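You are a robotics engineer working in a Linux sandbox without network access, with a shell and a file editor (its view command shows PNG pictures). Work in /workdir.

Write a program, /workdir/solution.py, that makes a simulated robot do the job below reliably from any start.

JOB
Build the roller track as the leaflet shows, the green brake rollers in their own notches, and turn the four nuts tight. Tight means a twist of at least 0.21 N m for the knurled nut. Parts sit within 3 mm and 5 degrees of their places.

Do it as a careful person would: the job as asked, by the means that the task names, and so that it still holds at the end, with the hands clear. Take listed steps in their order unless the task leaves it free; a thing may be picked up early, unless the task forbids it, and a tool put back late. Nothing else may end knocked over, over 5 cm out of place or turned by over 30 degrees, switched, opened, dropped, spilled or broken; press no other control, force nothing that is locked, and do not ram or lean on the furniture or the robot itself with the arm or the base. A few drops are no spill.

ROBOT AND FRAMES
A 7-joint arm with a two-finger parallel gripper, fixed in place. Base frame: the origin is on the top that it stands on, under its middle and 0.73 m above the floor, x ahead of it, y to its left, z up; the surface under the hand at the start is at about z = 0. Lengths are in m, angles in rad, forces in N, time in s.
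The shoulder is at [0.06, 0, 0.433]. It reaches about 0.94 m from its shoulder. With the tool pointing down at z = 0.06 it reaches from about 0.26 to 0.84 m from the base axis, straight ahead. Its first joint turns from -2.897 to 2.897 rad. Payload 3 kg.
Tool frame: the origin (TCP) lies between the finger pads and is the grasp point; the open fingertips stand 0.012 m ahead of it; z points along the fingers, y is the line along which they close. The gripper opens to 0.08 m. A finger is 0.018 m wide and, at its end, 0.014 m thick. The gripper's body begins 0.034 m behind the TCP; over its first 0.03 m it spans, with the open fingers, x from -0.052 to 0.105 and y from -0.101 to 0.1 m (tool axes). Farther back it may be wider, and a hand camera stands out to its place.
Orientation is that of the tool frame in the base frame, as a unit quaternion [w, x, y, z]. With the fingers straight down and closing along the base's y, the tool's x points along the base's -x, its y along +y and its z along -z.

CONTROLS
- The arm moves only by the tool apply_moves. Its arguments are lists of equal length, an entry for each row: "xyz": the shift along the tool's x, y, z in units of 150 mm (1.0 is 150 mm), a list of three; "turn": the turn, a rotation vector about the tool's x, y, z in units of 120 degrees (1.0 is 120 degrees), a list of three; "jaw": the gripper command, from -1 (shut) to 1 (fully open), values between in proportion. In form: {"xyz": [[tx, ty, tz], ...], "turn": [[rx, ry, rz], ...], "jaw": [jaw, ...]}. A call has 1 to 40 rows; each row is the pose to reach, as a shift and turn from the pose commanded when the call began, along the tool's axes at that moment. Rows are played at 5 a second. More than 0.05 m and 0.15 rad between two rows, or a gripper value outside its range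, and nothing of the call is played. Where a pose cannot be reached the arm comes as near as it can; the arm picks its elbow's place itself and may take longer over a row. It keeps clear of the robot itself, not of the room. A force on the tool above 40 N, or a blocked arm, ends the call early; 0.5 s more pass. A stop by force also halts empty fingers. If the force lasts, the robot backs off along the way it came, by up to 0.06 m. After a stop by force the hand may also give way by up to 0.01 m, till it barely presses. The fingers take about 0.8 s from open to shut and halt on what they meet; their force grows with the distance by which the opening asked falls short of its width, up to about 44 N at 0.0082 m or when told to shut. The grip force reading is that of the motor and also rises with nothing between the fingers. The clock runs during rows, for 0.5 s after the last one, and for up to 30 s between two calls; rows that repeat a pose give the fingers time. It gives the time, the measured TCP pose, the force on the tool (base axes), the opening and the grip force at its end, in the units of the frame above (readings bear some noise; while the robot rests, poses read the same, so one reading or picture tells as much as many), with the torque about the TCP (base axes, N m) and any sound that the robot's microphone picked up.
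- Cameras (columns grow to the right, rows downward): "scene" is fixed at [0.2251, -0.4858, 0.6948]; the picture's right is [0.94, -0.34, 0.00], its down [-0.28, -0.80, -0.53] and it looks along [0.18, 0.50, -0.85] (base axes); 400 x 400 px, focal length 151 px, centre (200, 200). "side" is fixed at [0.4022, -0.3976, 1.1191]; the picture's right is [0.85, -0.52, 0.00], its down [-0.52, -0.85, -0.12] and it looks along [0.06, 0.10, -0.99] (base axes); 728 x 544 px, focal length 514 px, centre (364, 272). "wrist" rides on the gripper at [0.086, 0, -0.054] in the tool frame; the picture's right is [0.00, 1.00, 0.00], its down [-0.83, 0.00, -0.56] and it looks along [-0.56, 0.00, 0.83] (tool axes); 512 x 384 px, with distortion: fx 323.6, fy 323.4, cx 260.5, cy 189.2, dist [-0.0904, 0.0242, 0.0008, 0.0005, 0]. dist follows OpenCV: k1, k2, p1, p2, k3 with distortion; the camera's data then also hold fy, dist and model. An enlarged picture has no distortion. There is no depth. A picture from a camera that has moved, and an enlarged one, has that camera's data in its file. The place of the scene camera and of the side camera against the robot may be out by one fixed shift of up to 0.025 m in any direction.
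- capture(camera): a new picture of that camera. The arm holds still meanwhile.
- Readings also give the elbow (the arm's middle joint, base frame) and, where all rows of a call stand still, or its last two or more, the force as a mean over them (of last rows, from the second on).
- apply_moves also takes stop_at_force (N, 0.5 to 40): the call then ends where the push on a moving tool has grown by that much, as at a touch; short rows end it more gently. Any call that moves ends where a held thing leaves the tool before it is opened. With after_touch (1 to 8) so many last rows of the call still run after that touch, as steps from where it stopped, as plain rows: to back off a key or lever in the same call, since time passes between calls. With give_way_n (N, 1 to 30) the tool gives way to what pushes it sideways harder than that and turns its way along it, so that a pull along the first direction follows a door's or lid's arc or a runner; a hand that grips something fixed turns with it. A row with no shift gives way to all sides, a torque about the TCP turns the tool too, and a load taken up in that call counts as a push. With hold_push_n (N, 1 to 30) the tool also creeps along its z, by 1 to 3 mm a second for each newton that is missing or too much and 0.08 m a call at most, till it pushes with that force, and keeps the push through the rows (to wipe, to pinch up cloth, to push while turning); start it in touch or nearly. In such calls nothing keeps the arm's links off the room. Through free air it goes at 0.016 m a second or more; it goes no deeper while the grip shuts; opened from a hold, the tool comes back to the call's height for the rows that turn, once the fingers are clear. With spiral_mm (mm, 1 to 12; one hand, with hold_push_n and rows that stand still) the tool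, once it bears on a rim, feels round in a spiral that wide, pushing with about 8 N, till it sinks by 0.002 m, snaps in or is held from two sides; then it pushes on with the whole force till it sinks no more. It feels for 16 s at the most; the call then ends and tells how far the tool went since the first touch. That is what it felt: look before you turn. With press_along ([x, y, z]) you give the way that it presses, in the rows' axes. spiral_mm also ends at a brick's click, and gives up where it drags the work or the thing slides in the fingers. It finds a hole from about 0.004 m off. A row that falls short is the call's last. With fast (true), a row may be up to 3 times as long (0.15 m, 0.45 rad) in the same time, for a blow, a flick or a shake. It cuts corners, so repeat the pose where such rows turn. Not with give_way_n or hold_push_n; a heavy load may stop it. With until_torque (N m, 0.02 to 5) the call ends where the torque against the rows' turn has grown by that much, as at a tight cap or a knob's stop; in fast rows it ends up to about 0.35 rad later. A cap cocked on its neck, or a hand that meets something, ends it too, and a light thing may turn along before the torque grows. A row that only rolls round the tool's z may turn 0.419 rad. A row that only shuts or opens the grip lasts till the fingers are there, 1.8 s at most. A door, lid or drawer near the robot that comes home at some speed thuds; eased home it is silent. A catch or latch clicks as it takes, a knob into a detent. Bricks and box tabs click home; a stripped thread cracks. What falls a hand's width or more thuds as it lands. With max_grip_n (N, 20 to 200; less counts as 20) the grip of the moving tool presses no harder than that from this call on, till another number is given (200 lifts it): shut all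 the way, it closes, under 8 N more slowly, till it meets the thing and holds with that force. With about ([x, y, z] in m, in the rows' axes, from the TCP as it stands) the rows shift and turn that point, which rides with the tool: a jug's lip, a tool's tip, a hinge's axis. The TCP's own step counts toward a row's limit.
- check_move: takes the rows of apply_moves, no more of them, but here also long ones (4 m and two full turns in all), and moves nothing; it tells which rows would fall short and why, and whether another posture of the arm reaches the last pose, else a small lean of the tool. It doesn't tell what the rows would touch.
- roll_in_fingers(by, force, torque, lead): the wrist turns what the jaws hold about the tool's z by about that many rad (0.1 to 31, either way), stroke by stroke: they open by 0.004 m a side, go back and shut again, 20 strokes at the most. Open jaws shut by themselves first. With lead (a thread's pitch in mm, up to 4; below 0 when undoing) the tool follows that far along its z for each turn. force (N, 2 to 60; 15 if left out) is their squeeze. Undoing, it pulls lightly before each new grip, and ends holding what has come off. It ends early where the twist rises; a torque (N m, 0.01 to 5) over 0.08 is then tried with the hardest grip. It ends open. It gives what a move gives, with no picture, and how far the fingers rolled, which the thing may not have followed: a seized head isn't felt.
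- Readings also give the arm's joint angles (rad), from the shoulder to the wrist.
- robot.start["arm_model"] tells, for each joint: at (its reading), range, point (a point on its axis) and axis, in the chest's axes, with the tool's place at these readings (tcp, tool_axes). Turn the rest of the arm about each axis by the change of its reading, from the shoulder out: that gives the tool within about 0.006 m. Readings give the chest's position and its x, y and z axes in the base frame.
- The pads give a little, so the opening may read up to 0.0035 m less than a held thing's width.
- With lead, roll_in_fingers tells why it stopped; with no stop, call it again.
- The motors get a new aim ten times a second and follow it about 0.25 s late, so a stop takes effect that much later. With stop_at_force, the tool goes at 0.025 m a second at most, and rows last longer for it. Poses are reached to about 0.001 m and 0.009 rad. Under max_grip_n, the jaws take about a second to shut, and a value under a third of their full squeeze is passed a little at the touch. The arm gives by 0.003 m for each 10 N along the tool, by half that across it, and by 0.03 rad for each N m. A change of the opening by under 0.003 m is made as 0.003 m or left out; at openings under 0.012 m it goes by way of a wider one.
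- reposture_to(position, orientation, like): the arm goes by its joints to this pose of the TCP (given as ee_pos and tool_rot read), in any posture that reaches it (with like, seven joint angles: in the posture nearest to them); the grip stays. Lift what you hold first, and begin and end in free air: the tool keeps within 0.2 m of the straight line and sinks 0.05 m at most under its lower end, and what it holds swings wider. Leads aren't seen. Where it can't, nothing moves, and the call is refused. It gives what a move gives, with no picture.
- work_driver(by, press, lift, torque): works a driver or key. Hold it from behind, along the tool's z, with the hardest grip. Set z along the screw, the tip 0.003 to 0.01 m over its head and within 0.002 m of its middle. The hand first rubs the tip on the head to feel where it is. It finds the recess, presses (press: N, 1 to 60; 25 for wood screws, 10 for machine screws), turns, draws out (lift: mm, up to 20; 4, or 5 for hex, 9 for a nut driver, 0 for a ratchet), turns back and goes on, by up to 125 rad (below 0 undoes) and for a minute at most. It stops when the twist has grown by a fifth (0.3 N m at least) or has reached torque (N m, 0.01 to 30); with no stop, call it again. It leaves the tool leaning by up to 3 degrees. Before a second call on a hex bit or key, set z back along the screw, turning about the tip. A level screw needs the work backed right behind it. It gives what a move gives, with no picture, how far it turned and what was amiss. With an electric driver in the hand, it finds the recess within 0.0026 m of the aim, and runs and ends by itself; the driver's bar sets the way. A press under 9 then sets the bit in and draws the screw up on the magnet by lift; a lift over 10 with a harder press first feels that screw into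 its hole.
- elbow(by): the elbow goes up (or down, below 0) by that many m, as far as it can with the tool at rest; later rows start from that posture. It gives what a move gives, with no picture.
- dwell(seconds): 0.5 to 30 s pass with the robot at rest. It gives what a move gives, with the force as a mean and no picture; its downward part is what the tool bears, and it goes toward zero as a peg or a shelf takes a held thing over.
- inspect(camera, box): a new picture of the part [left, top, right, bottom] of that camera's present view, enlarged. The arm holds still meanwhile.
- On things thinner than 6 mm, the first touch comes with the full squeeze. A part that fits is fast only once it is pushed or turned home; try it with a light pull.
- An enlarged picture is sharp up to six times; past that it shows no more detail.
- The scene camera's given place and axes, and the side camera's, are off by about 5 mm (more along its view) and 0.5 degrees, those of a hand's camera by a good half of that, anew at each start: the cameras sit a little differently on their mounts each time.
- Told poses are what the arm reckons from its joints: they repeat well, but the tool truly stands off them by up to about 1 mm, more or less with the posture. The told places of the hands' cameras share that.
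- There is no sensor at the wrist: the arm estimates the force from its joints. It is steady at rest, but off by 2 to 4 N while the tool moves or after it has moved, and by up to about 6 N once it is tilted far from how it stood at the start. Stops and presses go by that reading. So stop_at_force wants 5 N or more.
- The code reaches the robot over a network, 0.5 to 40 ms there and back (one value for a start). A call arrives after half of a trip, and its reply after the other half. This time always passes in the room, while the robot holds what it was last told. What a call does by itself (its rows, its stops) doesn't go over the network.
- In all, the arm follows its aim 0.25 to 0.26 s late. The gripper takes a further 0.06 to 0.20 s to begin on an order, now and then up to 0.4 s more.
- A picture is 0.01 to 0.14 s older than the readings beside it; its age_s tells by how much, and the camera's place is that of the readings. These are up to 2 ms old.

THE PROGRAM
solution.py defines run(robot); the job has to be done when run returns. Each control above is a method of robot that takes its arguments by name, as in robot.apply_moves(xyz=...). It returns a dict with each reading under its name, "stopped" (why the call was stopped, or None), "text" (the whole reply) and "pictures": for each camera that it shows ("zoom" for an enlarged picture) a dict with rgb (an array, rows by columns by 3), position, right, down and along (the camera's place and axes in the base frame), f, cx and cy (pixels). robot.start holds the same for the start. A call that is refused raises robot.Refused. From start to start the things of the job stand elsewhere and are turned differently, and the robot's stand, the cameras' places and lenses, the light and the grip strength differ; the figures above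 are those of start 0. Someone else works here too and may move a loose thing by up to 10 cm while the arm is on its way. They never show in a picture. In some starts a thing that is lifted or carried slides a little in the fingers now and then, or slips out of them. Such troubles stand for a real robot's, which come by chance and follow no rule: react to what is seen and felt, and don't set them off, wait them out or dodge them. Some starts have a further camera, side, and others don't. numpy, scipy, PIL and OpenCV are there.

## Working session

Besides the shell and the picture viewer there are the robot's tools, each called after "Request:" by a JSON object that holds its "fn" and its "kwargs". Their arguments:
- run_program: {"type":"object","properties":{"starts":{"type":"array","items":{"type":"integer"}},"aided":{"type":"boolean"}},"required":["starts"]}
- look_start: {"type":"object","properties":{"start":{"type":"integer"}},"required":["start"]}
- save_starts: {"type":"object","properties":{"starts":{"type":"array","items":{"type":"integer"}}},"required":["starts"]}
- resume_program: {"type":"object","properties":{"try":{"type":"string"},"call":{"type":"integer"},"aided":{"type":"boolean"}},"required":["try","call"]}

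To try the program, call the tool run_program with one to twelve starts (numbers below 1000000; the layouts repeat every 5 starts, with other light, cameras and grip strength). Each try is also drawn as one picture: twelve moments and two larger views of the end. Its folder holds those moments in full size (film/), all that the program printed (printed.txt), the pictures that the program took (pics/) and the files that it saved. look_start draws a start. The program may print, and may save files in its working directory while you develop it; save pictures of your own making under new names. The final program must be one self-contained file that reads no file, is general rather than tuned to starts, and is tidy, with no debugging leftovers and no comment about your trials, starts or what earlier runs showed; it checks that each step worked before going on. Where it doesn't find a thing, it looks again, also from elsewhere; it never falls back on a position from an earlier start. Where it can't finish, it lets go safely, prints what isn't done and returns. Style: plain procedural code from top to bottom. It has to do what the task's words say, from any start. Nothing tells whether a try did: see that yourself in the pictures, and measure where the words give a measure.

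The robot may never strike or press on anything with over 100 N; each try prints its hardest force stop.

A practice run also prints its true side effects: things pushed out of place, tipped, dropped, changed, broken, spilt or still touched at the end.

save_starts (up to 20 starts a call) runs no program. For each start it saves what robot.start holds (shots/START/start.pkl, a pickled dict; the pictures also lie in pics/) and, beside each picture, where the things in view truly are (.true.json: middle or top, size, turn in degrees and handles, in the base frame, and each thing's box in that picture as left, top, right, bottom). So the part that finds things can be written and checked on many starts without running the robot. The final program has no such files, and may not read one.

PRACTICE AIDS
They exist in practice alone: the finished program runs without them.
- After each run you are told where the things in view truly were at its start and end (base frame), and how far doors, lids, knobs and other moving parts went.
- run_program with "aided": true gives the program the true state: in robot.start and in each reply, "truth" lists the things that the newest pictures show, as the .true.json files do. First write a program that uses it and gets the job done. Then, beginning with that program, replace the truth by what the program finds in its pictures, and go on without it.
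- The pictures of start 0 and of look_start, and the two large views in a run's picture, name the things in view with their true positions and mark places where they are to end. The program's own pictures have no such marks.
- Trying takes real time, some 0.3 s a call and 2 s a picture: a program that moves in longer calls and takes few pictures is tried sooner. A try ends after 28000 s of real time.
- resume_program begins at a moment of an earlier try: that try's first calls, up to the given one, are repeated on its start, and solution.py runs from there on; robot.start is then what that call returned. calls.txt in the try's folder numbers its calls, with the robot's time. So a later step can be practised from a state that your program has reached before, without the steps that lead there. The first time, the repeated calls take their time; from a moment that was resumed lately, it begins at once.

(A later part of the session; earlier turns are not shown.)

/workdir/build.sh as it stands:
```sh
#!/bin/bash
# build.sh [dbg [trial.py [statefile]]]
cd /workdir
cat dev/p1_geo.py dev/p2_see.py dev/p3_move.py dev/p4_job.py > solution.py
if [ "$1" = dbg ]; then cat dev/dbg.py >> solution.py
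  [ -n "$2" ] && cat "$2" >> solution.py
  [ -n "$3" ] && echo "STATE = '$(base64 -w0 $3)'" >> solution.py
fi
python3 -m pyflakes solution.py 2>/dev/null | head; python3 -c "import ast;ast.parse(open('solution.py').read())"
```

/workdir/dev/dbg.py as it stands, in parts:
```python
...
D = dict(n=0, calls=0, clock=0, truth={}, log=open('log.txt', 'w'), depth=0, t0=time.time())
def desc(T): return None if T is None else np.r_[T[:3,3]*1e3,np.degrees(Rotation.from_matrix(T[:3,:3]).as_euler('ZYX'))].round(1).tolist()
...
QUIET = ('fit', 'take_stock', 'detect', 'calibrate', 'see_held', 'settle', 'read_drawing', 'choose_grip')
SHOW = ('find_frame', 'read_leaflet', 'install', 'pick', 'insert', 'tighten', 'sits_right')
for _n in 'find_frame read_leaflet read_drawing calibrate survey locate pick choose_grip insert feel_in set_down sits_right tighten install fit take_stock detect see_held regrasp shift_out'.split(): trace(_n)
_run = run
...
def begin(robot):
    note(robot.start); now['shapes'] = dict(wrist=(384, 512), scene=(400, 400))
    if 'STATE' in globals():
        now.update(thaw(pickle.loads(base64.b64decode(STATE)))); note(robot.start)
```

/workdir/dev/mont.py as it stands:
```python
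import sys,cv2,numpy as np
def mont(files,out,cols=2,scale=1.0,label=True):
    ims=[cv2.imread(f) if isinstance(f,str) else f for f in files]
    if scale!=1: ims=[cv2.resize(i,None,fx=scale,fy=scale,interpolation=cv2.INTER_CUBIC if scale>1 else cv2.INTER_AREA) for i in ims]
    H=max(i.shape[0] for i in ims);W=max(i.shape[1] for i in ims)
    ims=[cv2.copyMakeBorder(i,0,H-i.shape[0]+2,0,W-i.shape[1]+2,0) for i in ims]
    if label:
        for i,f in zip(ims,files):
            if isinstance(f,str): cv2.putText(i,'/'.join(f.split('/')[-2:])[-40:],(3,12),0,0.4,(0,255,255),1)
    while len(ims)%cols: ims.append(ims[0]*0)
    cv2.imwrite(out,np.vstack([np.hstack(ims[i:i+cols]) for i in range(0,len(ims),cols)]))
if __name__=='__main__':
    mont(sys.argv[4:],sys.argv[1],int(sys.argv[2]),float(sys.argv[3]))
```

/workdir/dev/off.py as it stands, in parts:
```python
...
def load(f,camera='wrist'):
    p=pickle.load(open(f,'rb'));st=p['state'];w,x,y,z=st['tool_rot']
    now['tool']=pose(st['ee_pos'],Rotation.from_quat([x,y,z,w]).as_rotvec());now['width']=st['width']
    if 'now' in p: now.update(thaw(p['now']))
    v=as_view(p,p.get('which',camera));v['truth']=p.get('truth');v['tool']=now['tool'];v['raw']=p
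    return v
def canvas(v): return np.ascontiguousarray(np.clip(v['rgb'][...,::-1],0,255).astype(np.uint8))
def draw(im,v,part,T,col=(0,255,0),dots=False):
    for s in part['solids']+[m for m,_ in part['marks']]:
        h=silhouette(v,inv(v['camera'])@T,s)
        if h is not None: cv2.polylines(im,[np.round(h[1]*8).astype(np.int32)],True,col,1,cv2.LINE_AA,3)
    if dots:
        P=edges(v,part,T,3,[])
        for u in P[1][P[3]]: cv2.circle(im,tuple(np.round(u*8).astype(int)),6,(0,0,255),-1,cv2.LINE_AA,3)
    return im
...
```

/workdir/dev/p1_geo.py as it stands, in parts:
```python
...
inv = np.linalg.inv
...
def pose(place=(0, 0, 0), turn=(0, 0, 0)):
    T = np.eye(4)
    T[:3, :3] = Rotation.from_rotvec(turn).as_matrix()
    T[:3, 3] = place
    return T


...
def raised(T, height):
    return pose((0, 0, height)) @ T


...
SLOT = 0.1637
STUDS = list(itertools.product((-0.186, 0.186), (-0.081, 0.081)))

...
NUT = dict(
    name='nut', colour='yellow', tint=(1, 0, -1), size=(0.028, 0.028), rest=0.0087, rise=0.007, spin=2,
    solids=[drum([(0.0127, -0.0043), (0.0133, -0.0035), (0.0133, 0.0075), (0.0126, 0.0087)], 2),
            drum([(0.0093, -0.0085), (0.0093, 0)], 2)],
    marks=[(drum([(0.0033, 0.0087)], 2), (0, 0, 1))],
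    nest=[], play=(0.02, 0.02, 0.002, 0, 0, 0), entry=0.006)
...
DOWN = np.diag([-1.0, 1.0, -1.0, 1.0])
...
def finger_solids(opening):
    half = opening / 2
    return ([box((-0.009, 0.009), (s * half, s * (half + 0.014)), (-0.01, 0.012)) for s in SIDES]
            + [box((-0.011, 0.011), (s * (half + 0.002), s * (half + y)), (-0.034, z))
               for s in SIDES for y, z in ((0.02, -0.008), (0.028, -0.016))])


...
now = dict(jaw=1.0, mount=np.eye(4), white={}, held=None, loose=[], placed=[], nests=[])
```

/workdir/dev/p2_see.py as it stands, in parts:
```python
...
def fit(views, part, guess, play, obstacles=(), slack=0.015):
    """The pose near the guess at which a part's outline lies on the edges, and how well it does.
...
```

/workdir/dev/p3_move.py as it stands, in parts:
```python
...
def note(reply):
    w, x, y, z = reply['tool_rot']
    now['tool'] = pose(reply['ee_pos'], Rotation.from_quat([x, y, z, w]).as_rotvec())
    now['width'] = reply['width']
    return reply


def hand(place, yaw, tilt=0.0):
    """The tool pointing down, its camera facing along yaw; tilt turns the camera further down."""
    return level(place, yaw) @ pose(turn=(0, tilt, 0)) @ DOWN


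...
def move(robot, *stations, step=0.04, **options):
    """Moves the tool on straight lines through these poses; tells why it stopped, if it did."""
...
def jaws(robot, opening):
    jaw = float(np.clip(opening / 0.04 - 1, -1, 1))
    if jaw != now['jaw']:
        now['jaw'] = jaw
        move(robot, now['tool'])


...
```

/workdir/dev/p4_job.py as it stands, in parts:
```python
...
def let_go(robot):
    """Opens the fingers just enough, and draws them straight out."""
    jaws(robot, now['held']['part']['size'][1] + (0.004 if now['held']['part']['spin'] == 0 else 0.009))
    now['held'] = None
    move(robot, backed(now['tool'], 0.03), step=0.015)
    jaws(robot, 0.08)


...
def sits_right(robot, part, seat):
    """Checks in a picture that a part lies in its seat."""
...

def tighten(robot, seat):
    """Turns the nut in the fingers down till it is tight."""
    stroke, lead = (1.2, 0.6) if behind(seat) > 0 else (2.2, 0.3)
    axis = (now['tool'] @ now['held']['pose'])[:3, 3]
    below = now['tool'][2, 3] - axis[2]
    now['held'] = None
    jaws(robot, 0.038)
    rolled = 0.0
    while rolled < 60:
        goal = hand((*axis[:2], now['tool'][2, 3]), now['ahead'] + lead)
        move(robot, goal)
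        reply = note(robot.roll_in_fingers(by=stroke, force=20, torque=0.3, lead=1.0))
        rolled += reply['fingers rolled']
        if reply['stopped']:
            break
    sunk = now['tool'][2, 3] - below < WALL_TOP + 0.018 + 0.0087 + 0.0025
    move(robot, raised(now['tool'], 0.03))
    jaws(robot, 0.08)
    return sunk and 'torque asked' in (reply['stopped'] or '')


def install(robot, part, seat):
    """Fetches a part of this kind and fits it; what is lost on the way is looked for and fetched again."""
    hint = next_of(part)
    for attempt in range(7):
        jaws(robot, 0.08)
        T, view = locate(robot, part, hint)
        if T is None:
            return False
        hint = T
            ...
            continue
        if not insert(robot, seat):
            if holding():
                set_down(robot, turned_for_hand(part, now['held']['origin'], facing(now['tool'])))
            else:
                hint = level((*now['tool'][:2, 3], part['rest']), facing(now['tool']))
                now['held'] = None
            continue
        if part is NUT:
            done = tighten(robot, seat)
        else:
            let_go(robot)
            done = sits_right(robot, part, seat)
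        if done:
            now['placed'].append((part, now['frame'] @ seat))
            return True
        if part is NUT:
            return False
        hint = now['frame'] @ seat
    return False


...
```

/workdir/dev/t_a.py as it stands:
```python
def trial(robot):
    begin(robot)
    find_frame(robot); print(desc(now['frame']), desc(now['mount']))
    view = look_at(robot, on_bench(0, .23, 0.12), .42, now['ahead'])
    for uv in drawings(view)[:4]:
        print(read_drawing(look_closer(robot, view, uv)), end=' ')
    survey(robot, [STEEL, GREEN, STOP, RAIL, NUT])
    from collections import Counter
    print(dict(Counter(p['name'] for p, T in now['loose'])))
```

```bash
cd /workdir; ./lg 024 0 56 200; ./lg 024 84 91 400
```

```text
[ 0 0.0] install (,rail,[0.0,81.0,54.0,0.0,0.0,0.0])
[ 0 0.0] locate (,rail,[637.9,-342.1,9.0,179.6,-0.0,-0.0])
[ 1 307.2] . apply 14 [477.7,-390.7,194.9,-0.7,-0.3,-0.3] w 0.0796 F [0.7,-1.1,-0.2] q [-0.8,0.4,0.0,2.1,-0.0,0.5,-0.7] 
[ 2 307.2] view 1 wrist
[ 2 307.2] <- detect ([640.5,-341.5,9.0,179.7,0.0,-0.0])
[ 2 307.2] stock (view1,(rail)) rail [333,-406,9,6]; rail [640,-342,9,180]
[ 2 307.2] <- locate ([640.5,-341.5,9.0,179.7,0.0,-0.0],view1)
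[ 2 307.2] pick (,rail,[640.5,-341.5,9.0,179.7,0.0,-0.0],view1)
[ 3 307.2] <- choose_grip ([-70.0,0.0,8.5,-0.0,0.0,180.0],0.032)
[ 4 310.6] . apply 11 [711.1,-340.6,52.5,-0.2,0.2,-0.0] w 0.0796 F [0.8,-1.7,1.5] q [-0.5,1.2,0.0,1.2,-0.1,0.8,-0.4] 
[ 5 310.6] view 2 wrist
[ 5 310.6] fit ((view1,view2),rail,[640.5,-341.5,9.0,179.7,0.0,-0.0]) -> ([637.8,-342.4,10.0,179.6,-0.2,0.0],0.9446)
[ 6 311.9] . apply 1 [710.6,-340.7,52.1,-0.3,0.2,-0.0] w 0.0316 F [0.8,-0.9,0.6]
[ 7 312.7] . apply 1 [707.9,-343.2,48.4,-0.2,0.2,-0.0] w 0.0316 F [1.5,-1.8,0.7]
[ 8 314.8] . apply 8 s9 [707.8,-342.3,17.8,-0.3,0.2,-0.0] w 0.0316 F [0.1,-0.8,-0.3] q [-0.5,1.3,0.0,1.2,-0.1,0.7,-0.4] 
[ 9 316.1] . apply 1 [707.6,-342.3,17.8,-0.3,0.2,-0.0] w 0.0197 F [-0.2,-0.9,-0.1]
[ 10 317.1] . apply 2 [707.8,-342.2,49.8,-0.3,0.1,-0.0] w 0.0197 F [1.0,-0.5,-2.7]
[ 10 317.1] <- pick True
[ 10 317.1] insert (,[0.0,81.0,54.0,0.0,0.0,0.0])
[ 11 319.8] . apply 11 [544.8,-124.2,113.8,0.1,0.1,-0.1] w 0.0197 F [1.0,-1.1,-1.7] q [-0.3,0.5,0.0,2.3,-0.1,0.3,-0.2] 
[ 12 319.8] view 3 wrist
[ 12 319.8] fit ((view3),rail,[475.0,-124.4,105.9,0.1,0.1,-0.1]) -> ([475.0,-124.7,104.8,0.1,-0.4,-0.1],1)
[ 12 319.8] <- see_held True
[ 12 319.8] fit ((view3),frame,[475.8,-205.1,0.0,0.1,0.0,0.0]) -> ([475.8,-205.1,0.0,0.1,0.0,0.0],0)
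[ 13 320.7] . apply 1 [545.8,-124.0,96.8,0.1,0.3,0.1] w 0.0197 F [0.4,-1.7,-2.6]
[ 14 329.0] . apply 39 s9 [546.1,-124.0,62.8,0.1,0.3,0.1] w 0.0197 F [0.8,0.0,0.1] q [-0.3,0.7,0.0,2.3,-0.1,0.2,-0.2] stopped in row 39: TOUCH
[ 14 329.0] <- insert True
[ 15 329.9] . apply 1 [546.1,-124.0,62.7,0.1,0.3,0.1] w 0.0286 F [1.1,-0.1,1.3]
[ 16 330.8] . apply 2 [546.2,-123.9,92.2,0.1,0.3,0.1] w 0.0286 F [0.3,-0.7,-0.5]
[ 17 332.1] . apply 1 [546.4,-123.9,92.1,0.1,0.3,0.1] w 0.0799 F [0.3,-0.8,-0.4]
[ 17 332.1] sits_right (,rail,[0.0,81.0,54.0,0.0,0.0,0.0])
[ 18 332.1] view 4 wrist
[ 18 332.1] fit ((view4),rail,[475.6,-124.1,54.0,0.1,0.0,0.0]) -> ([475.6,-124.2,54.0,0.1,-0.2,0.0],0.9257)
[ 18 332.1] <- sits_right True
[ 18 332.1] <- install True
[ 18 332.1] install (,rail,[0.0,-81.0,54.0,0.0,0.0,0.0])
[ 18 332.1] locate (,rail,[332.9,-406.0,9.0,5.7,-0.0,-0.0])
[ 19 336.3] . apply 17 [180.2,-472.6,194.9,6.0,-0.0,0.2] w 0.0799 F [1.1,-0.7,-0.4] q [-1.3,0.3,-0.0,2.4,0.0,0.4,-1.4] 
[ 20 336.3] view 5 wrist
[ 20 336.3] <- detect ([332.3,-403.9,9.0,5.8,-0.0,-0.0])
[ 20 336.3] stock (view5,(rail)) rail [332,-404,9,6]
[ 20 336.3] <- locate ([332.3,-403.9,9.0,5.8,-0.0,-0.0],view5)
[ 20 336.3] pick (,rail,[332.3,-403.9,9.0,5.8,-0.0,-0.0],view5)
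[ 21 336.3] <- choose_grip ([0.0,0.0,8.5,180.0,0.0,180.0],0.032)
[ 22 339.2] . apply 9 [333.1,-404.9,53.2,5.8,0.0,-0.1] w 0.0799 F [1.0,-2.2,0.2] q [-1.0,0.7,0.0,2.3,-0.0,0.1,-1.1] 
[ 23 339.2] view 6 wrist
[ 23 339.2] fit ((view5,view6),rail,[332.3,-403.9,9.0,5.8,-0.0,-0.0]) -> ([331.6,-405.5,11.7,5.7,0.1,-0.0],0.9251)
[ 24 340.7] . apply 1 [332.5,-404.9,52.6,5.8,0.0,-0.1] w 0.0323 F [0.9,-0.9,-0.8]
[ 25 341.4] . apply 1 [330.9,-405.3,49.9,5.8,0.0,-0.1] w 0.0323 F [1.4,-0.2,0.3]
[ 26 342.1] . apply 1 [332.2,-405.7,50.0,5.8,0.0,-0.1] w 0.0323 F [0.1,-0.8,0.3]
[ 27 344.2] . apply 8 s9 [332.1,-405.5,20.0,5.5,0.1,0.0] w 0.0323 F [-0.1,-1.9,0.2] q [-1.0,0.8,0.0,2.3,-0.0,0.1,-1.1] 
[ 28 345.4] . apply 1 [331.7,-405.5,21.2,5.6,0.1,0.1] w 0.0197 F [1.5,-1.3,-0.3]
[ 29 346.3] . apply 2 [331.9,-405.3,53.0,5.5,0.1,0.0] w 0.0197 F [0.4,-1.3,-2.3]
[ 29 346.3] <- pick True
[ 29 346.3] insert (,[0.0,-81.0,54.0,0.0,0.0,0.0])
[ 30 348.7] . apply 9 [475.4,-285.9,112.1,0.3,-0.1,0.1] w 0.0197 F [0.7,-1.0,-0.8] q [-0.6,0.5,-0.0,2.3,0.0,0.3,-0.6] 
[ 31 348.7] view 7 wrist
[ 31 348.7] fit ((view7),rail,[475.3,-285.9,102.6,0.3,-0.1,0.1]) -> ([475.3,-286.2,99.9,0.4,-0.1,0.1],0.9)
[ 31 348.7] <- see_held True
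[ 31 348.7] fit ((view7),frame,[475.8,-205.1,0.0,0.1,0.0,0.0]) -> ([475.8,-205.1,0.0,0.1,0.0,0.0],0)
[ 32 349.6] . apply 1 [476.2,-286.0,100.8,0.2,-0.0,0.1] w 0.0197 F [-0.8,-1.0,-0.5]
[ 33 358.1] . apply 39 s9 [476.8,-286.2,66.0,0.2,-0.1,0.1] w 0.0197 F [-0.9,0.1,3.9] q [-0.6,0.7,-0.0,2.3,0.0,0.2,-0.6] stopped in row 39: TOUCH
[ 33 358.1] <- insert True
[ 34 359.0] . apply 1 [476.7,-286.3,66.0,0.2,-0.0,0.1] w 0.0296 F [-0.9,0.0,-0.2]
[ 35 359.9] . apply 2 [476.2,-286.0,95.9,0.2,-0.0,0.1] w 0.0296 F [0.9,-0.7,-0.8]
[ 36 361.2] . apply 1 [476.3,-286.1,95.9,0.2,-0.0,0.1] w 0.0796 F [0.9,-0.9,-0.9]
[ 36 361.2] sits_right (,rail,[0.0,-81.0,54.0,0.0,0.0,0.0])
[ 37 361.2] view 8 wrist
[ 37 361.2] fit ((view8),rail,[476.0,-286.1,54.0,0.1,0.0,0.0]) -> ([476.0,-286.3,56.0,0.4,-0.6,-0.0],0.9257)
[ 37 361.2] <- sits_right True
[ 37 361.2] <- install True
[ 37 361.2] install (,nut,[-186.0,-81.0,77.9,0.0,0.0,0.0])
[ 37 361.2] locate (,nut,[-20.1,-380.2,8.7,138.2,0.0,0.0])
[ 38 365.6] . apply 18 [-60.8,-349.8,136.2,89.7,0.0,0.0] w 0.0796 F [1.2,-1.2,0.1] q [-2.3,0.3,0.3,2.7,-0.6,0.1,-3.0] 
[ 39 365.6] view 9 wrist
[ 39 365.6] <- detect ([6.2,-227.0,8.7,71.5,0.0,0.0],[24.5,-290.4,8.7,49.1,0.0,0.0],[80.8,-354.3,8.6,23.1,0.0,0.0],[-19.6,-379.9,8.7,104.1,0.0,0.0])
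[ 39 365.6] stock (view9,(nut)) nut [6,-227,9,72]; nut [24,-290,9,49]; nut [81,-354,9,23]; nut [-20,-380,9,104]
[ 39 365.6] <- locate ([-19.6,-379.9,8.7,104.1,0.0,0.0],view9)
[ 39 365.6] pick (,nut,[-19.6,-379.9,8.7,104.1,0.0,0.0],view9)
[ 40 365.6] <- choose_grip ([0.0,0.0,7.0,150.0,0.0,-180.0],0.04)
[ 41 368.5] . apply 6 [-19.3,-381.0,51.2,74.2,0.2,-0.0] w 0.0796 F [0.5,-1.1,0.9] q [-1.9,0.6,-0.1,2.6,-0.7,-0.1,-2.5] 
[ 42 368.5] view 10 wrist
[ 42 368.5] fit ((view9,view10),nut,[-19.6,-379.9,8.7,104.1,0.0,0.0]) -> ([-19.3,-379.7,8.5,104.1,0.0,0.0],0.8683)
[ 43 369.8] . apply 1 [-19.2,-381.0,51.3,74.2,0.2,-0.0] w 0.0394 F [0.5,-1.4,0.7]
[ 44 370.5] . apply 1 [-19.1,-379.8,45.0,74.2,0.2,-0.0] w 0.0394 F [0.5,-0.7,0.2]
[ 45 372.6] . apply 8 s9 [-19.0,-379.8,15.6,74.2,0.2,-0.0] w 0.0394 F [0.7,-0.9,-0.2] q [-1.8,0.7,-0.1,2.5,-0.7,-0.1,-2.5] 
[ 46 373.8] . apply 1 [-19.1,-379.7,15.6,73.7,0.2,-0.0] w 0.0265 F [0.5,-0.9,-0.2]
[ 47 374.7] . apply 2 [-18.9,-378.6,47.2,73.7,0.2,-0.0] w 0.0265 F [0.1,-0.7,-1.2]
[ 47 374.7] <- pick True
[ 47 374.7] insert (,[-186.0,-81.0,77.9,0.0,0.0,0.0])
[ 48 378.0] . apply 13 [289.7,-286.3,106.2,90.2,0.2,-0.1] w 0.0265 F [1.0,-1.6,-1.0] q [-1.1,0.4,0.1,2.7,-0.6,0.0,-2.0] 
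[ 49 378.0] view 11 wrist
[ 49 378.0] fit ((view11),nut,[289.7,-286.4,99.1,90.2,0.1,-0.1]) -> ([290.0,-284.3,97.9,90.2,-1.0,-0.1],1)
[ 49 378.0] <- see_held True
[ 49 378.0] fit ((view11),frame,[475.8,-205.1,0.0,0.1,0.0,0.0]) -> ([475.9,-205.1,0.0,0.1,0.0,0.0],0.9799)
[ 50 379.0] . apply 1 [289.7,-288.5,96.4,89.8,1.1,0.1] w 0.0265 F [1.1,-1.8,-1.3]
[ 51 381.6] . apply 15 s9 [289.5,-288.7,90.5,89.8,1.1,0.1] w 0.0255 F [1.4,-0.4,-0.9] q [-1.0,0.5,-0.1,2.7,-0.7,-0.0,-1.9] stopped in row 11: TOUCH
[ 51 381.6] feel_in (,nut,0.08624)
[ 52 385.9] . apply 2 {'hold_push_n': 12,'spiral_mm': 7} [289.9,-286.5,84.5,89.8,1.1,0.1] w 0.0255 F [-0.3,-0.7,0.9] q stopped in row 2: it sank and bears again,or is held from two sides; the commande
[ 52 385.9] <- feel_in None
[ 52 385.9] <- insert True
[ 52 385.9] tighten (,[-186.0,-81.0,77.9,0.0,0.0,0.0])
[ 53 387.2] . apply 1 [289.9,-286.5,84.4,89.8,1.1,0.1] w 0.0377 F [0.2,-1.0,-1.1]
[ 54 388.3] . apply 3 [290.0,-284.9,84.5,107.2,0.0,-0.2] w 0.0377 F [-1.7,-1.9,-0.5]
[ 55 396.4] . roll_ 0 {'by': 2.2,'force': 20,'torque': 0.3,'lead': 1.0} [290.9,-286.3,83.9,-18.9,-0.2,-0.1] w 0.0425 F [-0.5,-1.8,-0.9] q 2.199
[ 56 400.3] . apply 17 [290.6,-285.0,84.5,107.1,-0.1,0.2] w 0.0384 F [1.4,-1.4,-0.7] q [-1.1,0.5,0.0,2.6,-1.0,0.0,-2.0] 
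[ 84 569.5] . apply 17 [290.0,-284.8,84.4,107.4,0.1,0.3] w 0.0384 F [0.6,-0.8,0.3] q [-1.2,0.5,0.1,2.6,-1.1,0.1,-1.9] 
[ 85 577.2] . roll_ 0 {'by': 2.2,'force': 20,'torque': 0.3,'lead': 1.0} [290.5,-286.8,84.4,-18.6,-0.0,0.0] w 0.0418 F [0.1,-0.8,-0.8] q 2.199
[ 86 581.1] . apply 17 [290.5,-284.4,84.6,107.0,0.3,0.2] w 0.0377 F [1.1,-1.1,-1.4] q [-1.2,0.5,0.1,2.6,-1.1,0.1,-1.9] 
[ 87 589.2] . roll_ 0 {'by': 2.2,'force': 20,'torque': 0.3,'lead': 1.0} [290.9,-286.6,85.0,-19.1,0.2,0.1] w 0.0405 F [0.4,0.4,-1.0] q 2.199
[ 88 593.1] . apply 17 [290.8,-285.0,85.1,107.1,0.4,-0.0] w 0.0377 F [1.1,-1.2,-1.4] q [-1.2,0.5,0.1,2.6,-1.1,0.1,-1.9] 
[ 89 608.3] . roll_ 0 {'by': 2.2,'force': 20,'torque': 0.3,'lead': 1.0} [290.3,-285.5,84.7,68.2,0.4,-0.2] w 0.0418 F [0.5,-1.2,0.2] q the twist at the wrist rose to the torque asked for 0.925
[ 90 609.5] . apply 1 [290.1,-285.4,114.4,68.1,0.4,-0.2] w 0.0377 F [-0.5,-1.8,-0.5]
[ 91 611.2] . apply 1 [290.2,-285.3,114.8,68.1,0.4,-0.2] w 0.0796 F [0.8,0.0,-1.2]
[ 91 611.2] <- tighten False
[ 91 611.2] <- install False
```

```bash
cd /workdir; for r in 010 011 012; do echo == $r; grep -n roll runs/$r*/calls.txt -B1 | head; tail -25 runs/$r*/printed.txt | cut -c1-260; done 2>&1 | head -90
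```

```text
== 010
1 0 0 [ 0.9  0.3 -0.1] [ 4. -4.  4.] [-1.0, -0.5, -1.3] [0.13, -0.05, -0.11] 
    down [ 2.   0.4 -4.3] [ 4. -4.  4.] [0.7, 0.0, 0.0] [0.19, 0.02, 0.01] stopped in row 9: 
2 0 0 [ 1.5  0.2 -0.1] [ 2. -4.  4.] [0.7, -0.2, -3.4] [0.27, 0.05, -0.17] 
    down [ 2.5  0.5 -4.3] [ 4. -8.  4.] [-1.1, 0.8, -1.6] [0.06, -0.22, -0.1] stopped in row 9: 
3 0 0 [ 3.4 -0.1  0.4] [ 4. -4.  4.] [-2.1, 0.6, -4.0] [0.15, -0.27, -0.14] 
    down [ 4.1 -0.4 -4.3] [ 4. -6.  4.] [-1.9, -0.1, -0.5] [0.15, -0.34, -0.26] stopped in row 9: 
-2 0 0 [-2.3  0.4 -0.7] [ 2. -4.  4.] [-0.8, 0.6, -1.8] [-0.07, 0.01, -0.26] 
    down [ -1.3  -0.1 -13.6] [ 4. -6.  4.] [2.4, 0.5, 1.0] [0.13, -0.06, -0.09] 
0 1 0 [0.3 0.9 0.4] [ 2. -4.  4.] [-1.0, 0.2, -1.7] [0.11, -0.28, -0.28] 
    down [  0.5   1.1 -13.4] [ 2. -4.  4.] [-1.0, 0.0, -1.0] [0.0, -0.08, -0.14] 
0 2 0 [0.4 2.  0.5] [ 4. -4.  4.] [-1.0, -0.1, -3.5] [0.2, -0.07, -0.04] 
    down [  0.3   1.1 -13. ] [ 2. -6. -0.] [-2.2, -2.4, -0.2] [0.03, -0.48, 0.01] 
0 3 0 [-0.2  3.5  0.3] [ 4. -4.  4.] [-2.3, 0.2, -3.5] [0.02, -0.26, -0.31] 
    down [-0.3  3.3 -4.2] [ 4. -4.  4.] [-2.4, 1.3, 0.6] [-0.05, 0.33, -0.2] stopped in row 8: 
0 -2 0 [-0.4 -2.   0.3] [ 4. -4.  4.] [-0.8, 2.0, -2.5] [-0.12, 0.03, -0.17] 
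    down [ 0.7 -2.4 -4.4] [ 4. -4.  4.] [-2.0, 1.0, 1.7] [0.11, 0.23, -0.31] stopped in row 9: 
0 0 0.5 [-0.1  0.1  0.6] [12.  4.  4.] [-1.0, 0.5, -1.9] [0.07, -0.2, -0.1] 
    down [ 0.1  0.4 -9.1] [10. -6.  4.] [-0.8, 1.4, -0.6] [-0.11, -0.35, 0.05] stopped in row 13:
0 0 1 [-0.4  0.  -0.3] [18. -4.  4.] [0.0, 0.6, -2.0] [0.05, 0.02, -0.09] 
    down [-0.3 -0.6 -4.3] [18.  2.  2.] [-0.5, 1.1, 0.7] [-0.03, 0.08, -0.13] stopped in row 8: 
1 1 0.5 [1.1 1.4 0. ] [ 8. -2.  2.] [-1.2, 0.5, -0.2] [0.05, -0.03, -0.26] 
    down [ 0.6  1.1 -7.5] [ 10. -12.   2.] [-1.3, -0.4, -0.7] [0.29, -0.4, -0.06] stopped in row 13:
== 011
3 0 0 38.9 [ 3.2  0.5 -0.1] [ 4. -4.  4.] [-2.1, -0.6, -1.2] [0.18, -0.16, -0.07] 
    down 41.1 [ 3.7  0.7 -4.3] [ 4. -2.  4.] [-0.6, 0.1, 1.0] [0.16, -0.44, 0.13] stopped in row 8: 
    spiral 46.5 [  0.8   0.6 -34.4] [ -0. -14.   6.] [-1.4, -0.1, 0.0] [0.09, -0.12, -0.3] stopped in row 2: 
 46.5 [ 475.4 -284.9   63.6] [0.007, 0.0, 1.0, 0.003] F [-1.4, -0.1, 0.0] M [0.09, -0.12, -0.3] w 0.0195 44.4 stopped in row 2: it sank and bears again, or is held from two sides; the commanded pose is now the measured one ['mean force: [-2.06, 0.22, 4.47]', '
0 -3 0 51.8 [-0.7 -2.7  0. ] [-2. -4.  0.] [-0.2, -0.3, -1.6] [0.21, -0.21, -0.23] 
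    down 54.1 [-0.4 -3.1 -4.3] [ -0. -10.   6.] [-1.1, 0.8, -0.1] [-0.03, -0.39, -0.1] stopped in row 8: 
    spiral 59.4 [ -0.8  -0.9 -34.6] [ 0. 24.  0.] [-0.4, 0.5, 4.6] [0.08, 0.61, -0.18] stopped in row 2: 
 59.4 [ 473.8 -286.4   63.4] [-0.012, 0.0, 1.0, 0.0] F [-0.4, 0.5, 4.6] M [0.08, 0.61, -0.18] w 0.0195 43.9 stopped in row 2: it sank and bears again, or is held from two sides; the commanded pose is now the measured one ['mean force: [-1.14, 0.9, 4.64]', 'the
0 0 1 62.6 [-0.4 -0.2 -0.4] [18.  2.  4.] [-1.6, 0.1, -3.0] [0.13, -0.11, -0.1] 
    down 64.7 [-1.   0.5 -4.6] [16. 12.  2.] [-0.6, 1.2, 2.0] [-0.02, 0.41, -0.16] stopped in row 8: 
    spiral 69.5 [  0.7  -1.5 -19.1] [14. 46.  4.] [-2.3, 2.3, 3.3] [-0.15, 0.32, -0.18] stopped in row 2: 
 69.5 [ 475.3 -287.    78.9] [-0.023, -0.007, 1.0, 0.002] F [-2.3, 2.3, 3.3] M [-0.15, 0.32, -0.18] w 0.0195 44.1 stopped in row 2: it sank and bears again, or is held from two sides; the commanded pose is now the measured one ['mean force: [-1.17, 1.53, 5.81]
2 2 -1 72.5 [ 1.3  2.  -0.2] [-12.   4.   4.] [-6.8, 0.5, -2.2] [0.08, -0.2, 0.11] 
    down 75.5 [ 1.   1.5 -9. ] [-12.  -8.   4.] [-3.9, 1.8, 4.6] [0.02, 0.61, -0.16] stopped in row 12:
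    spiral 78.5 [  0.7   2.8 -19.1] [-14.  42.  -4.] [-0.6, 0.5, 2.6] [0.09, 0.22, -0.22] stopped in row 2: 
 78.5 [ 475.3 -282.7   78.9] [-0.021, 0.007, 1.0, -0.002] F [-0.6, 0.5, 2.6] M [0.09, 0.22, -0.22] w 0.0195 43.9 stopped in row 2: it sank and bears again, or is held from two sides; the commanded pose is now the measured one ['mean force: [-2.21, 0.96, 5.71]'
== 012
4 0 63.7 [4.3 0.1 0.4] [1. 1.] [-2.2, 1.6, -1.5] 
    down 65.6 [ 3.8  0.  -4.5] [1. 1.] [-2.0, 1.5, 0.2] stopped in row 7: the force on the too
    spiral 70.8 [  0.5  -0.6 -10.8] [3. 0.] [-1.5, -0.2, 1.4] stopped in row 2: it sank and bears ag
    STUCK 71.8 [  0.5  -0.6 -10.8] [3. 0.] [-1.4, 0.1, 1.6] stopped in row 3: the force on the too
```

```bash
cd /workdir; cat > dev/t_d.py <<'EOF'
def trial(robot):
    begin(robot); now['jaw'] = -.05
    for by, yaw in ((3.3, 1.57), (7, 1.57), (7, 2.2), (31, 1.57)):
        move(robot, hand((.2898, -.2863, now['tool'][2, 3]), yaw))
        t = D['clock']; t1 = time.time(); q = D['reply']['joint angles'][6]
        r = note(robot.roll_in_fingers(by=by, force=20, torque=0.3, lead=1.0))
        print(by, yaw, q, desc(now['tool'] @ DOWN)[:4], r['joint angles'][6], round(D['clock'] - t, 1), round(time.time() - t1), r['fingers rolled'], r['stopped'])
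    print(r['text'])
EOF
./build.sh dbg dev/t_d.py
```

```text
(no output)
```

Request:
{"fn": "resume_program", "kwargs": {"try": "024_start10", "call": 277}}

```text
start 10: the program ran to its end; ended at 551 s after 8 calls; force stops 0; side effects: none; picture: runs/025_start10/film.png
truly, at the start (base frame, m): steel roller middle [0.213, -0.208, 0.026], turned 0.0 degrees; steel roller middle [0.783, -0.208, 0.026], turned 0.0 degrees; steel roller middle [0.121, -0.208, 0.026], turned 0.0 degrees; green brake roller middle [0.829, -0.208, 0.026], turned 0.0 degrees; steel roller middle [0.737, -0.208, 0.026], turned 0.0 degrees; steel roller middle [0.075, -0.208, 0.026], turned 0.0 degrees; green brake roller middle [0.875, -0.208, 0.026], turned 0.0 degrees; steel roller middle [0.167, -0.208, 0.026], turned 0.0 degrees; end stop middle [-0.045, -0.25, 0.038], turned 0.0 degrees; guide rail middle [0.331, -0.405, 0.009], turned 6.0 degrees; guide rail middle [0.638, -0.342, 0.009], turned -1.0 degrees; knurled nut middle [-0.02, -0.379, 0.009], turned -91.0 degrees; knurled nut middle [0.08, -0.353, 0.009], turned -57.0 degrees; knurled nut middle [0.024, -0.289, 0.009], turned -117.0 degrees; knurled nut middle [0.006, -0.226, 0.009], turned -89.0 degrees; track leaflet middle [0.439, 0.022, 0.133], turned -1.0 degrees
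truly, at the end (base frame, m): steel roller middle [0.399, -0.205, 0.036], turned 0.0 degrees; steel roller middle [0.315, -0.205, 0.036], turned 0.0 degrees; steel roller middle [0.525, -0.205, 0.036], turned 0.0 degrees; green brake roller middle [0.441, -0.204, 0.036], turned 0.0 degrees; steel roller middle [0.356, -0.205, 0.037], turned 0.0 degrees; steel roller middle [0.609, -0.204, 0.036], turned 0.0 degrees; green brake roller middle [0.567, -0.205, 0.036], turned 0.0 degrees; steel roller middle [0.482, -0.205, 0.037], turned 0.0 degrees; end stop middle [0.639, -0.205, 0.048], turned 0.0 degrees; guide rail middle [0.476, -0.286, 0.054], turned 0.0 degrees; guide rail middle [0.476, -0.124, 0.054], turned 0.0 degrees; knurled nut middle [0.289, -0.286, 0.072], turned -146.0 degrees; knurled nut middle [0.08, -0.353, 0.009], turned -57.0 degrees; knurled nut middle [0.024, -0.289, 0.009], turned -117.0 degrees; knurled nut middle [0.006, -0.226, 0.009], turned -89.0 degrees; track leaflet middle [0.439, 0.022, 0.133], turned -1.0 degrees
3.3 1.57 -1.913 [289.7, -286.0, 84.3, -99.2] 0.304 9.0 16 3.299 None
7 1.57 2.073 [289.7, -285.4, 83.5, -94.2] -0.304 38.6 50 6.999 None
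7 2.2 2.068 [289.7, -285.8, 81.1, -94.3] -0.288 37.0 47 6.999 None
31 1.57 2.082 [289.6, -286.0, 78.1, 146.8] 1.777 63.1 92 15.359 None
clock: 551.2
ee_pos: [0.2896, -0.286, 0.0781]
tool_rot: [0.0, 0.958, -0.286, -0.004]
ft_force: [0.9, -0.2, 0.8]
mean force: [0.65, -0.2, 0.85]
torque: [0.11, 0.14, 0.18]
width: 0.0408
gripper_force: 0.0
joint angles: [-0.122, 0.604, -0.492, 2.559, 1.41, 0.272, 1.777]
elbow: [0.293, -0.0682, 0.652]
chest position: [0.0, -0.0, 0.433]
chest axes: [[1.0, 0.0, 0.0], [0.0, 1.0, 0.0], [0.0, 0.0, 1.0]]
fingers rolled: 15.359
strokes: 6
clock 551.2 calls 8 views 0 real 323 j5 (1.581, 5)
```

```bash
cd /workdir; stat -c '%y %n' runs/014_start*/log.txt runs/014_start*/film.png runs/015*/log.txt runs/013_start5/film.png dev/t_a.py | sort | cut -c12-20,36-; nproc
```

```text
00:00:00. runs/013_start5/film.png
00:00:00. runs/014_start10/film.png
00:00:00. runs/014_start6/film.png
00:00:00. runs/014_start7/film.png
00:00:00. runs/014_start8/film.png
00:00:00. runs/014_start9/film.png
21:14:51. dev/t_a.py
21:16:10. runs/014_start10/log.txt
21:16:12. runs/014_start9/log.txt
21:16:13. runs/014_start6/log.txt
21:16:18. runs/014_start7/log.txt
21:16:21. runs/014_start8/log.txt
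21:25:08. runs/015_start10/log.txt
2
```

```bash
cd /workdir
cat > dev/t_d.py <<'EOF'
def trial(robot):
    begin(robot); now['jaw'] = -.05
    def nut():
        r = robot.inspect(camera='wrist', box=[150, 200, 370, 365]); n = [t for t in r['truth'] if t['name'] == 'knurled nut' and t['centre'][2] > .05]
        return [(t['centre'], t['yaw']) for t in n]
    move(robot, hand((.2898, -.2863, .0785), 1.9)); print(nut())
    for tq in (.15, .21, .3, .3, .4, .5, .6, .8):
        move(robot, hand((.2898, -.2863, .0785), 1.9)); t = D['clock']
        r = note(robot.roll_in_fingers(by=1.8, force=20, torque=tq, lead=1.0))
        print(tq, round(D['clock'] - t, 1), r['fingers rolled'], r['stopped'], [l for l in r['text'].split('\n') if 'sound' in l or 'crack' in l], nut())
    print(r['text'][-300:])
EOF
./build.sh dbg dev/t_d.py
```

```text
(no output)
```

Request:
{"fn": "resume_program", "kwargs": {"try": "024_start10", "call": 312, "aided": true}}

```text
start 10: the program ran to its end; ended at 718 s after 26 calls; force stops 0; side effects: none; picture: runs/026_start10/film.png
truly, at the start (base frame, m): steel roller middle [0.213, -0.208, 0.026], turned 0.0 degrees; steel roller middle [0.783, -0.208, 0.026], turned 0.0 degrees; steel roller middle [0.121, -0.208, 0.026], turned 0.0 degrees; green brake roller middle [0.829, -0.208, 0.026], turned 0.0 degrees; steel roller middle [0.737, -0.208, 0.026], turned 0.0 degrees; steel roller middle [0.075, -0.208, 0.026], turned 0.0 degrees; green brake roller middle [0.875, -0.208, 0.026], turned 0.0 degrees; steel roller middle [0.167, -0.208, 0.026], turned 0.0 degrees; end stop middle [-0.045, -0.25, 0.038], turned 0.0 degrees; guide rail middle [0.331, -0.405, 0.009], turned 6.0 degrees; guide rail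 middle [0.638, -0.342, 0.009], turned -1.0 degrees; knurled nut middle [-0.02, -0.379, 0.009], turned -91.0 degrees; knurled nut middle [0.08, -0.353, 0.009], turned -57.0 degrees; knurled nut middle [0.024, -0.289, 0.009], turned -117.0 degrees; knurled nut middle [0.006, -0.226, 0.009], turned -89.0 degrees; track leaflet middle [0.439, 0.022, 0.133], turned -1.0 degrees
truly, at the end (base frame, m): steel roller middle [0.399, -0.205, 0.036], turned 0.0 degrees; steel roller middle [0.315, -0.205, 0.036], turned 0.0 degrees; steel roller middle [0.525, -0.205, 0.036], turned 0.0 degrees; green brake roller middle [0.441, -0.204, 0.036], turned 0.0 degrees; steel roller middle [0.356, -0.205, 0.037], turned 0.0 degrees; steel roller middle [0.609, -0.204, 0.036], turned 0.0 degrees; green brake roller middle [0.567, -0.205, 0.036], turned 0.0 degrees; steel roller middle [0.482, -0.205, 0.037], turned 0.0 degrees; end stop middle [0.639, -0.205, 0.048], turned 0.0 degrees; guide rail middle [0.476, -0.286, 0.054], turned 0.0 degrees; guide rail middle [0.476, -0.124, 0.054], turned 0.0 degrees; knurled nut middle [0.289, -0.286, 0.071], turned -95.0 degrees; knurled nut middle [0.08, -0.353, 0.009], turned -57.0 degrees; knurled nut middle [0.024, -0.289, 0.009], turned -117.0 degrees; knurled nut middle [0.006, -0.226, 0.009], turned -89.0 degrees; track leaflet middle [0.439, 0.022, 0.133], turned -1.0 degrees
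[([0.289, -0.286, 0.071], -88.0)]
0.15 13.0 0.0 the twist at the wrist rose to the torque asked for [] [([0.289, -0.286, 0.071], -89.0)]
0.21 15.8 1.117 the twist at the wrist rose to the torque asked for [] [([0.289, -0.286, 0.071], -91.0)]
0.3 10.2 1.798 None [] [([0.289, -0.286, 0.071], -91.0)]
0.3 9.1 1.798 None [] [([0.289, -0.286, 0.071], -93.0)]
0.4 9.4 1.798 None [] [([0.289, -0.286, 0.071], -93.0)]
0.5 9.7 1.798 None [] [([0.289, -0.286, 0.071], -94.0)]
0.6 9.7 1.798 None [] [([0.289, -0.286, 0.071], -94.0)]
0.8 9.3 1.798 None [] [([0.289, -0.286, 0.071], -95.0)]
7, -0.93]
torque: [0.02, 0.03, 0.03]
width: 0.0401
gripper_force: 0.0
joint angles: [-0.942, 0.487, -0.044, 2.704, -0.412, -0.052, -0.672]
elbow: [0.187, -0.181, 0.674]
chest position: [0.0, -0.0, 0.433]
chest axes: [[1.0, 0.0, 0.0], [0.0, 1.0, 0.0], [0.0, 0.0, 1.0]]
fingers rolled: 1.798
strokes: 2
clock 718.0 calls 26 views 0 real 335 j5 (1.138, 1)
```

```bash
cd /workdir; cat > dev/t_d.py <<'EOF'
def trial(robot):
    begin(robot); now['jaw'] = -.05
    def nut():
        r = robot.inspect(camera='wrist', box=[150, 200, 370, 365]); n = [t for t in r['truth'] if t['name'] == 'knurled nut' and t['centre'][2] > .05]
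        return [t['yaw'] for t in n]
    def st(s): r = D['reply']; print(s, desc(now['tool'] @ DOWN)[3], r['torque'], r['gripper_force'], (r['stopped'] or '')[:70], [l for l in r['text'].split('\n') if 'sound' in l or 'crack' in l], nut())
    move(robot, hand((.2898, -.2863, .0785), 1.9)); st('open')
    jaws(robot, 0); st('shut')
    for k in range(7):
        move(robot, now['tool'] @ pose(turn=(0, 0, .03))); st('step')
    for tq, n in ((.3, 10), (.4, 20), (.4, 5), (.6, 10), (1.5, 10)):
        jaws(robot, .038); move(robot, hand((.2898, -.2863, .0785), 1.9)); jaws(robot, 0); st('shut')
        move(robot, *[now['tool'] @ pose(turn=(0, 0, .4 * (k + 1) / n)) for k in range(n)], until_torque=tq); st(tq)
    jaws(robot, .038)
EOF
./build.sh dbg dev/t_d.py
```

```text
(no output)
```

Request:
{"fn": "resume_program", "kwargs": {"try": "024_start10", "call": 312, "aided": true}}

```text
start 10: the program ran to its end; ended at 642 s after 49 calls; force stops 0; side effects: none; picture: runs/027_start10/film.png
truly, at the start (base frame, m): steel roller middle [0.213, -0.208, 0.026], turned 0.0 degrees; steel roller middle [0.783, -0.208, 0.026], turned 0.0 degrees; steel roller middle [0.121, -0.208, 0.026], turned 0.0 degrees; green brake roller middle [0.829, -0.208, 0.026], turned 0.0 degrees; steel roller middle [0.737, -0.208, 0.026], turned 0.0 degrees; steel roller middle [0.075, -0.208, 0.026], turned 0.0 degrees; green brake roller middle [0.875, -0.208, 0.026], turned 0.0 degrees; steel roller middle [0.167, -0.208, 0.026], turned 0.0 degrees; end stop middle [-0.045, -0.25, 0.038], turned 0.0 degrees; guide rail middle [0.331, -0.405, 0.009], turned 6.0 degrees; guide rail middle [0.638, -0.342, 0.009], turned -1.0 degrees; knurled nut middle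 [-0.02, -0.379, 0.009], turned -91.0 degrees; knurled nut middle [0.08, -0.353, 0.009], turned -57.0 degrees; knurled nut middle [0.024, -0.289, 0.009], turned -117.0 degrees; knurled nut middle [0.006, -0.226, 0.009], turned -89.0 degrees; track leaflet middle [0.439, 0.022, 0.133], turned -1.0 degrees
truly, at the end (base frame, m): steel roller middle [0.399, -0.205, 0.036], turned 0.0 degrees; steel roller middle [0.315, -0.205, 0.036], turned 0.0 degrees; steel roller middle [0.525, -0.205, 0.036], turned 0.0 degrees; green brake roller middle [0.441, -0.204, 0.036], turned 0.0 degrees; steel roller middle [0.356, -0.205, 0.037], turned 0.0 degrees; steel roller middle [0.609, -0.204, 0.036], turned 0.0 degrees; green brake roller middle [0.567, -0.205, 0.036], turned 0.0 degrees; steel roller middle [0.482, -0.205, 0.037], turned 0.0 degrees; end stop middle [0.639, -0.205, 0.048], turned 0.0 degrees; guide rail middle [0.476, -0.286, 0.054], turned 0.0 degrees; guide rail middle [0.476, -0.124, 0.054], turned 0.0 degrees; knurled nut middle [0.289, -0.286, 0.071], turned -102.0 degrees; knurled nut middle [0.08, -0.353, 0.009], turned -57.0 degrees; knurled nut middle [0.024, -0.289, 0.009], turned -117.0 degrees; knurled nut middle [0.006, -0.226, 0.009], turned -89.0 degrees; track leaflet middle [0.439, 0.022, 0.133], turned -1.0 degrees
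open 109.0 [0.05, 0.23, 0.14] 0.1  [] [-88.0]
shut 109.1 [0.0, 0.21, 0.26] 34.8  [] [-88.0]
step 107.7 [0.15, 0.19, 0.47] 35.0  [] [-89.0]
step 106.2 [0.06, -0.2, 0.5] 34.8  [] [-91.0]
step 104.5 [0.17, 0.33, 0.42] 35.3  [] [-92.0]
step 102.6 [0.17, -0.11, 0.55] 35.2  [] [-94.0]
step 101.3 [0.15, -0.23, 0.57] 35.0  [] [-95.0]
step 99.2 [0.22, 0.17, 0.56] 35.3  [] [-95.0]
step 97.7 [0.2, -0.14, 0.55] 35.1  [] [-95.0]
shut 108.7 [0.23, -0.31, -0.24] 35.5  [] [-95.0]
0.3 107.2 [0.04, -0.15, -0.08] 34.8 stopped in row 3: the torque grew by the amount asked; the commanded p [] [-95.0]
shut 108.7 [-0.05, 0.24, 0.08] 35.3  [] [-95.0]
0.4 106.8 [0.3, -0.15, -0.02] 34.9 stopped in row 4: the torque grew by the amount asked; the commanded p [] [-95.0]
shut 108.6 [-0.19, 0.28, 0.03] 34.7  [] [-95.0]
0.4 106.4 [-0.06, 0.39, -0.16] 35.1 stopped in row 2: the torque grew by the amount asked; the commanded p [] [-96.0]
shut 108.7 [0.05, 0.14, 0.1] 35.2  [] [-96.0]
0.6 86.5 [0.08, 0.23, 0.38] 34.8  [] [-102.0]
shut 109.0 [-0.07, 0.26, 0.07] 35.1  [] [-102.0]
1.5 86.6 [0.27, 0.23, 0.51] 35.3  [] [-102.0]
clock 641.8 calls 49 views 0 real 78 j5 (1.14, 3)
```

```bash
cd /workdir
python3 - <<'EOF'
s=open('dev/p4_job.py').read()
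old=s[s.index('def tighten'):s.index('def install')]
s=s.replace(old,'''def final_twist(robot):
    """Turns the nut on with the full grip till the fingers slip; gives the twist that it bore."""
    jaws(robot, 0)
    if now['width'] < 0.02:
        return None
    move(robot, *[now['tool'] @ pose(turn=(0, 0, turn)) for turn in np.linspace(0.03, 0.45, 15)])
    loaded = now['torque'][2]
    jaws(robot, 0.038)
    return loaded - now['torque'][2]


def tighten(robot, seat):
    """Runs the nut in the fingers down its stud, in strokes short enough to spare the leaflet."""
    axis = (now['frame'] @ seat)[:2, 3]
    top, lowest = now['tool'][2, 3], SEATED_NUT + NUT['rise']
    now['held'] = None
    jaws(robot, 0.038)
    rolled, twist, felt = 0.0, 0.0, False
    for _ in range(36):
        start = hand((*axis, max(lowest, top - PITCH * rolled / (2 * np.pi))), now['ahead'] + STROKE / 2)
        move(robot, start)
        if felt or rolled > 42:
            twist = final_twist(robot)
            if twist is None or twist > 1.25 * TIGHT:
                break
            move(robot, start)
        reply = note(robot.roll_in_fingers(by=STROKE, force=20, torque=0.25, lead=1000 * PITCH))
        rolled += reply['fingers rolled']
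        felt = reply['stopped'] is not None
    move(robot, raised(now['tool'], 0.025), step=0.015)
    jaws(robot, 0.08)
    return twist is not None and twist > 1.25 * TIGHT


''')
s=s.replace('''        if part is NUT:
            done = tighten(robot, seat)
        else:
            let_go(robot)
            done = sits_right(robot, part, seat)
        if done:
''','''        if part is NUT:
            done = tighten(robot, seat)
        else:
            let_go(robot)
            done = sits_right(robot, part, seat)
        if done:
''')
open('dev/p4_job.py','w').write(s)
s=open('dev/p3_move.py').read()
s=s.replace("    now['width'] = reply['width']\n","    now['width'], now['torque'] = reply['width'], reply['torque']\n")
open('dev/p3_move.py','w').write(s)
s=open('dev/p1_geo.py').read()
s=s.replace("STUDS = list(","SEATED_NUT = 0.071\nPITCH = 0.001\nTIGHT = 0.21\nSTROKE = 1.8\nSTUDS = list(")
open('dev/p1_geo.py','w').write(s)
s=open('dev/dbg.py').read()
s=s.replace("regrasp shift_out","final_twist").replace("'tighten', 'sits_right')","'tighten', 'sits_right', 'final_twist')")
open('dev/dbg.py','w').write(s)
EOF
cd dev; cat > t7.py <<'EOF'
from off import *
v=load('/workdir/runs/024_start10/v011.pkl');H=now['held']['pose'];print(desc(H))
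out=[]
for play in ((.005,.001,.005,0,.1,0),(.005,.001,.005,0,0,0),(.005,.001,0,0,0,0),(0,.001,0,0,0,0)):
    T,a=fit([v],NUT,v['tool']@H,play,slack=.008);print(desc(inv(v['tool'])@T),a)
    im=canvas(v);draw(im,v,NUT,T,dots=True);draw(im,v,dict(solids=finger_solids(now['width'])[:2],marks=[]),v['tool'],(255,0,0));out.append(cv2.resize(im[220:384,150:370],None,fx=3,fy=3,interpolation=cv2.INTER_CUBIC))
out[1]=cv2.resize(canvas(v)[220:384,150:370],None,fx=3,fy=3,interpolation=cv2.INTER_CUBIC)
mont(out,'../v/a.png',2)
EOF
python3 t7.py
```

```text
[  0.    0.    7.1 180.    0.2 180. ]
[  -2.1   -0.3    8.3 -180.     1.3 -180. ] 1.0
[  -2.1   -0.3    8.4 -180.     0.2 -180. ] 1.0
[  -0.1   -0.3    7.1 -180.     0.2 -180. ] 0.9841269841269841
[   0.    -0.3    7.1 -180.     0.2 -180. ] 0.984375
```

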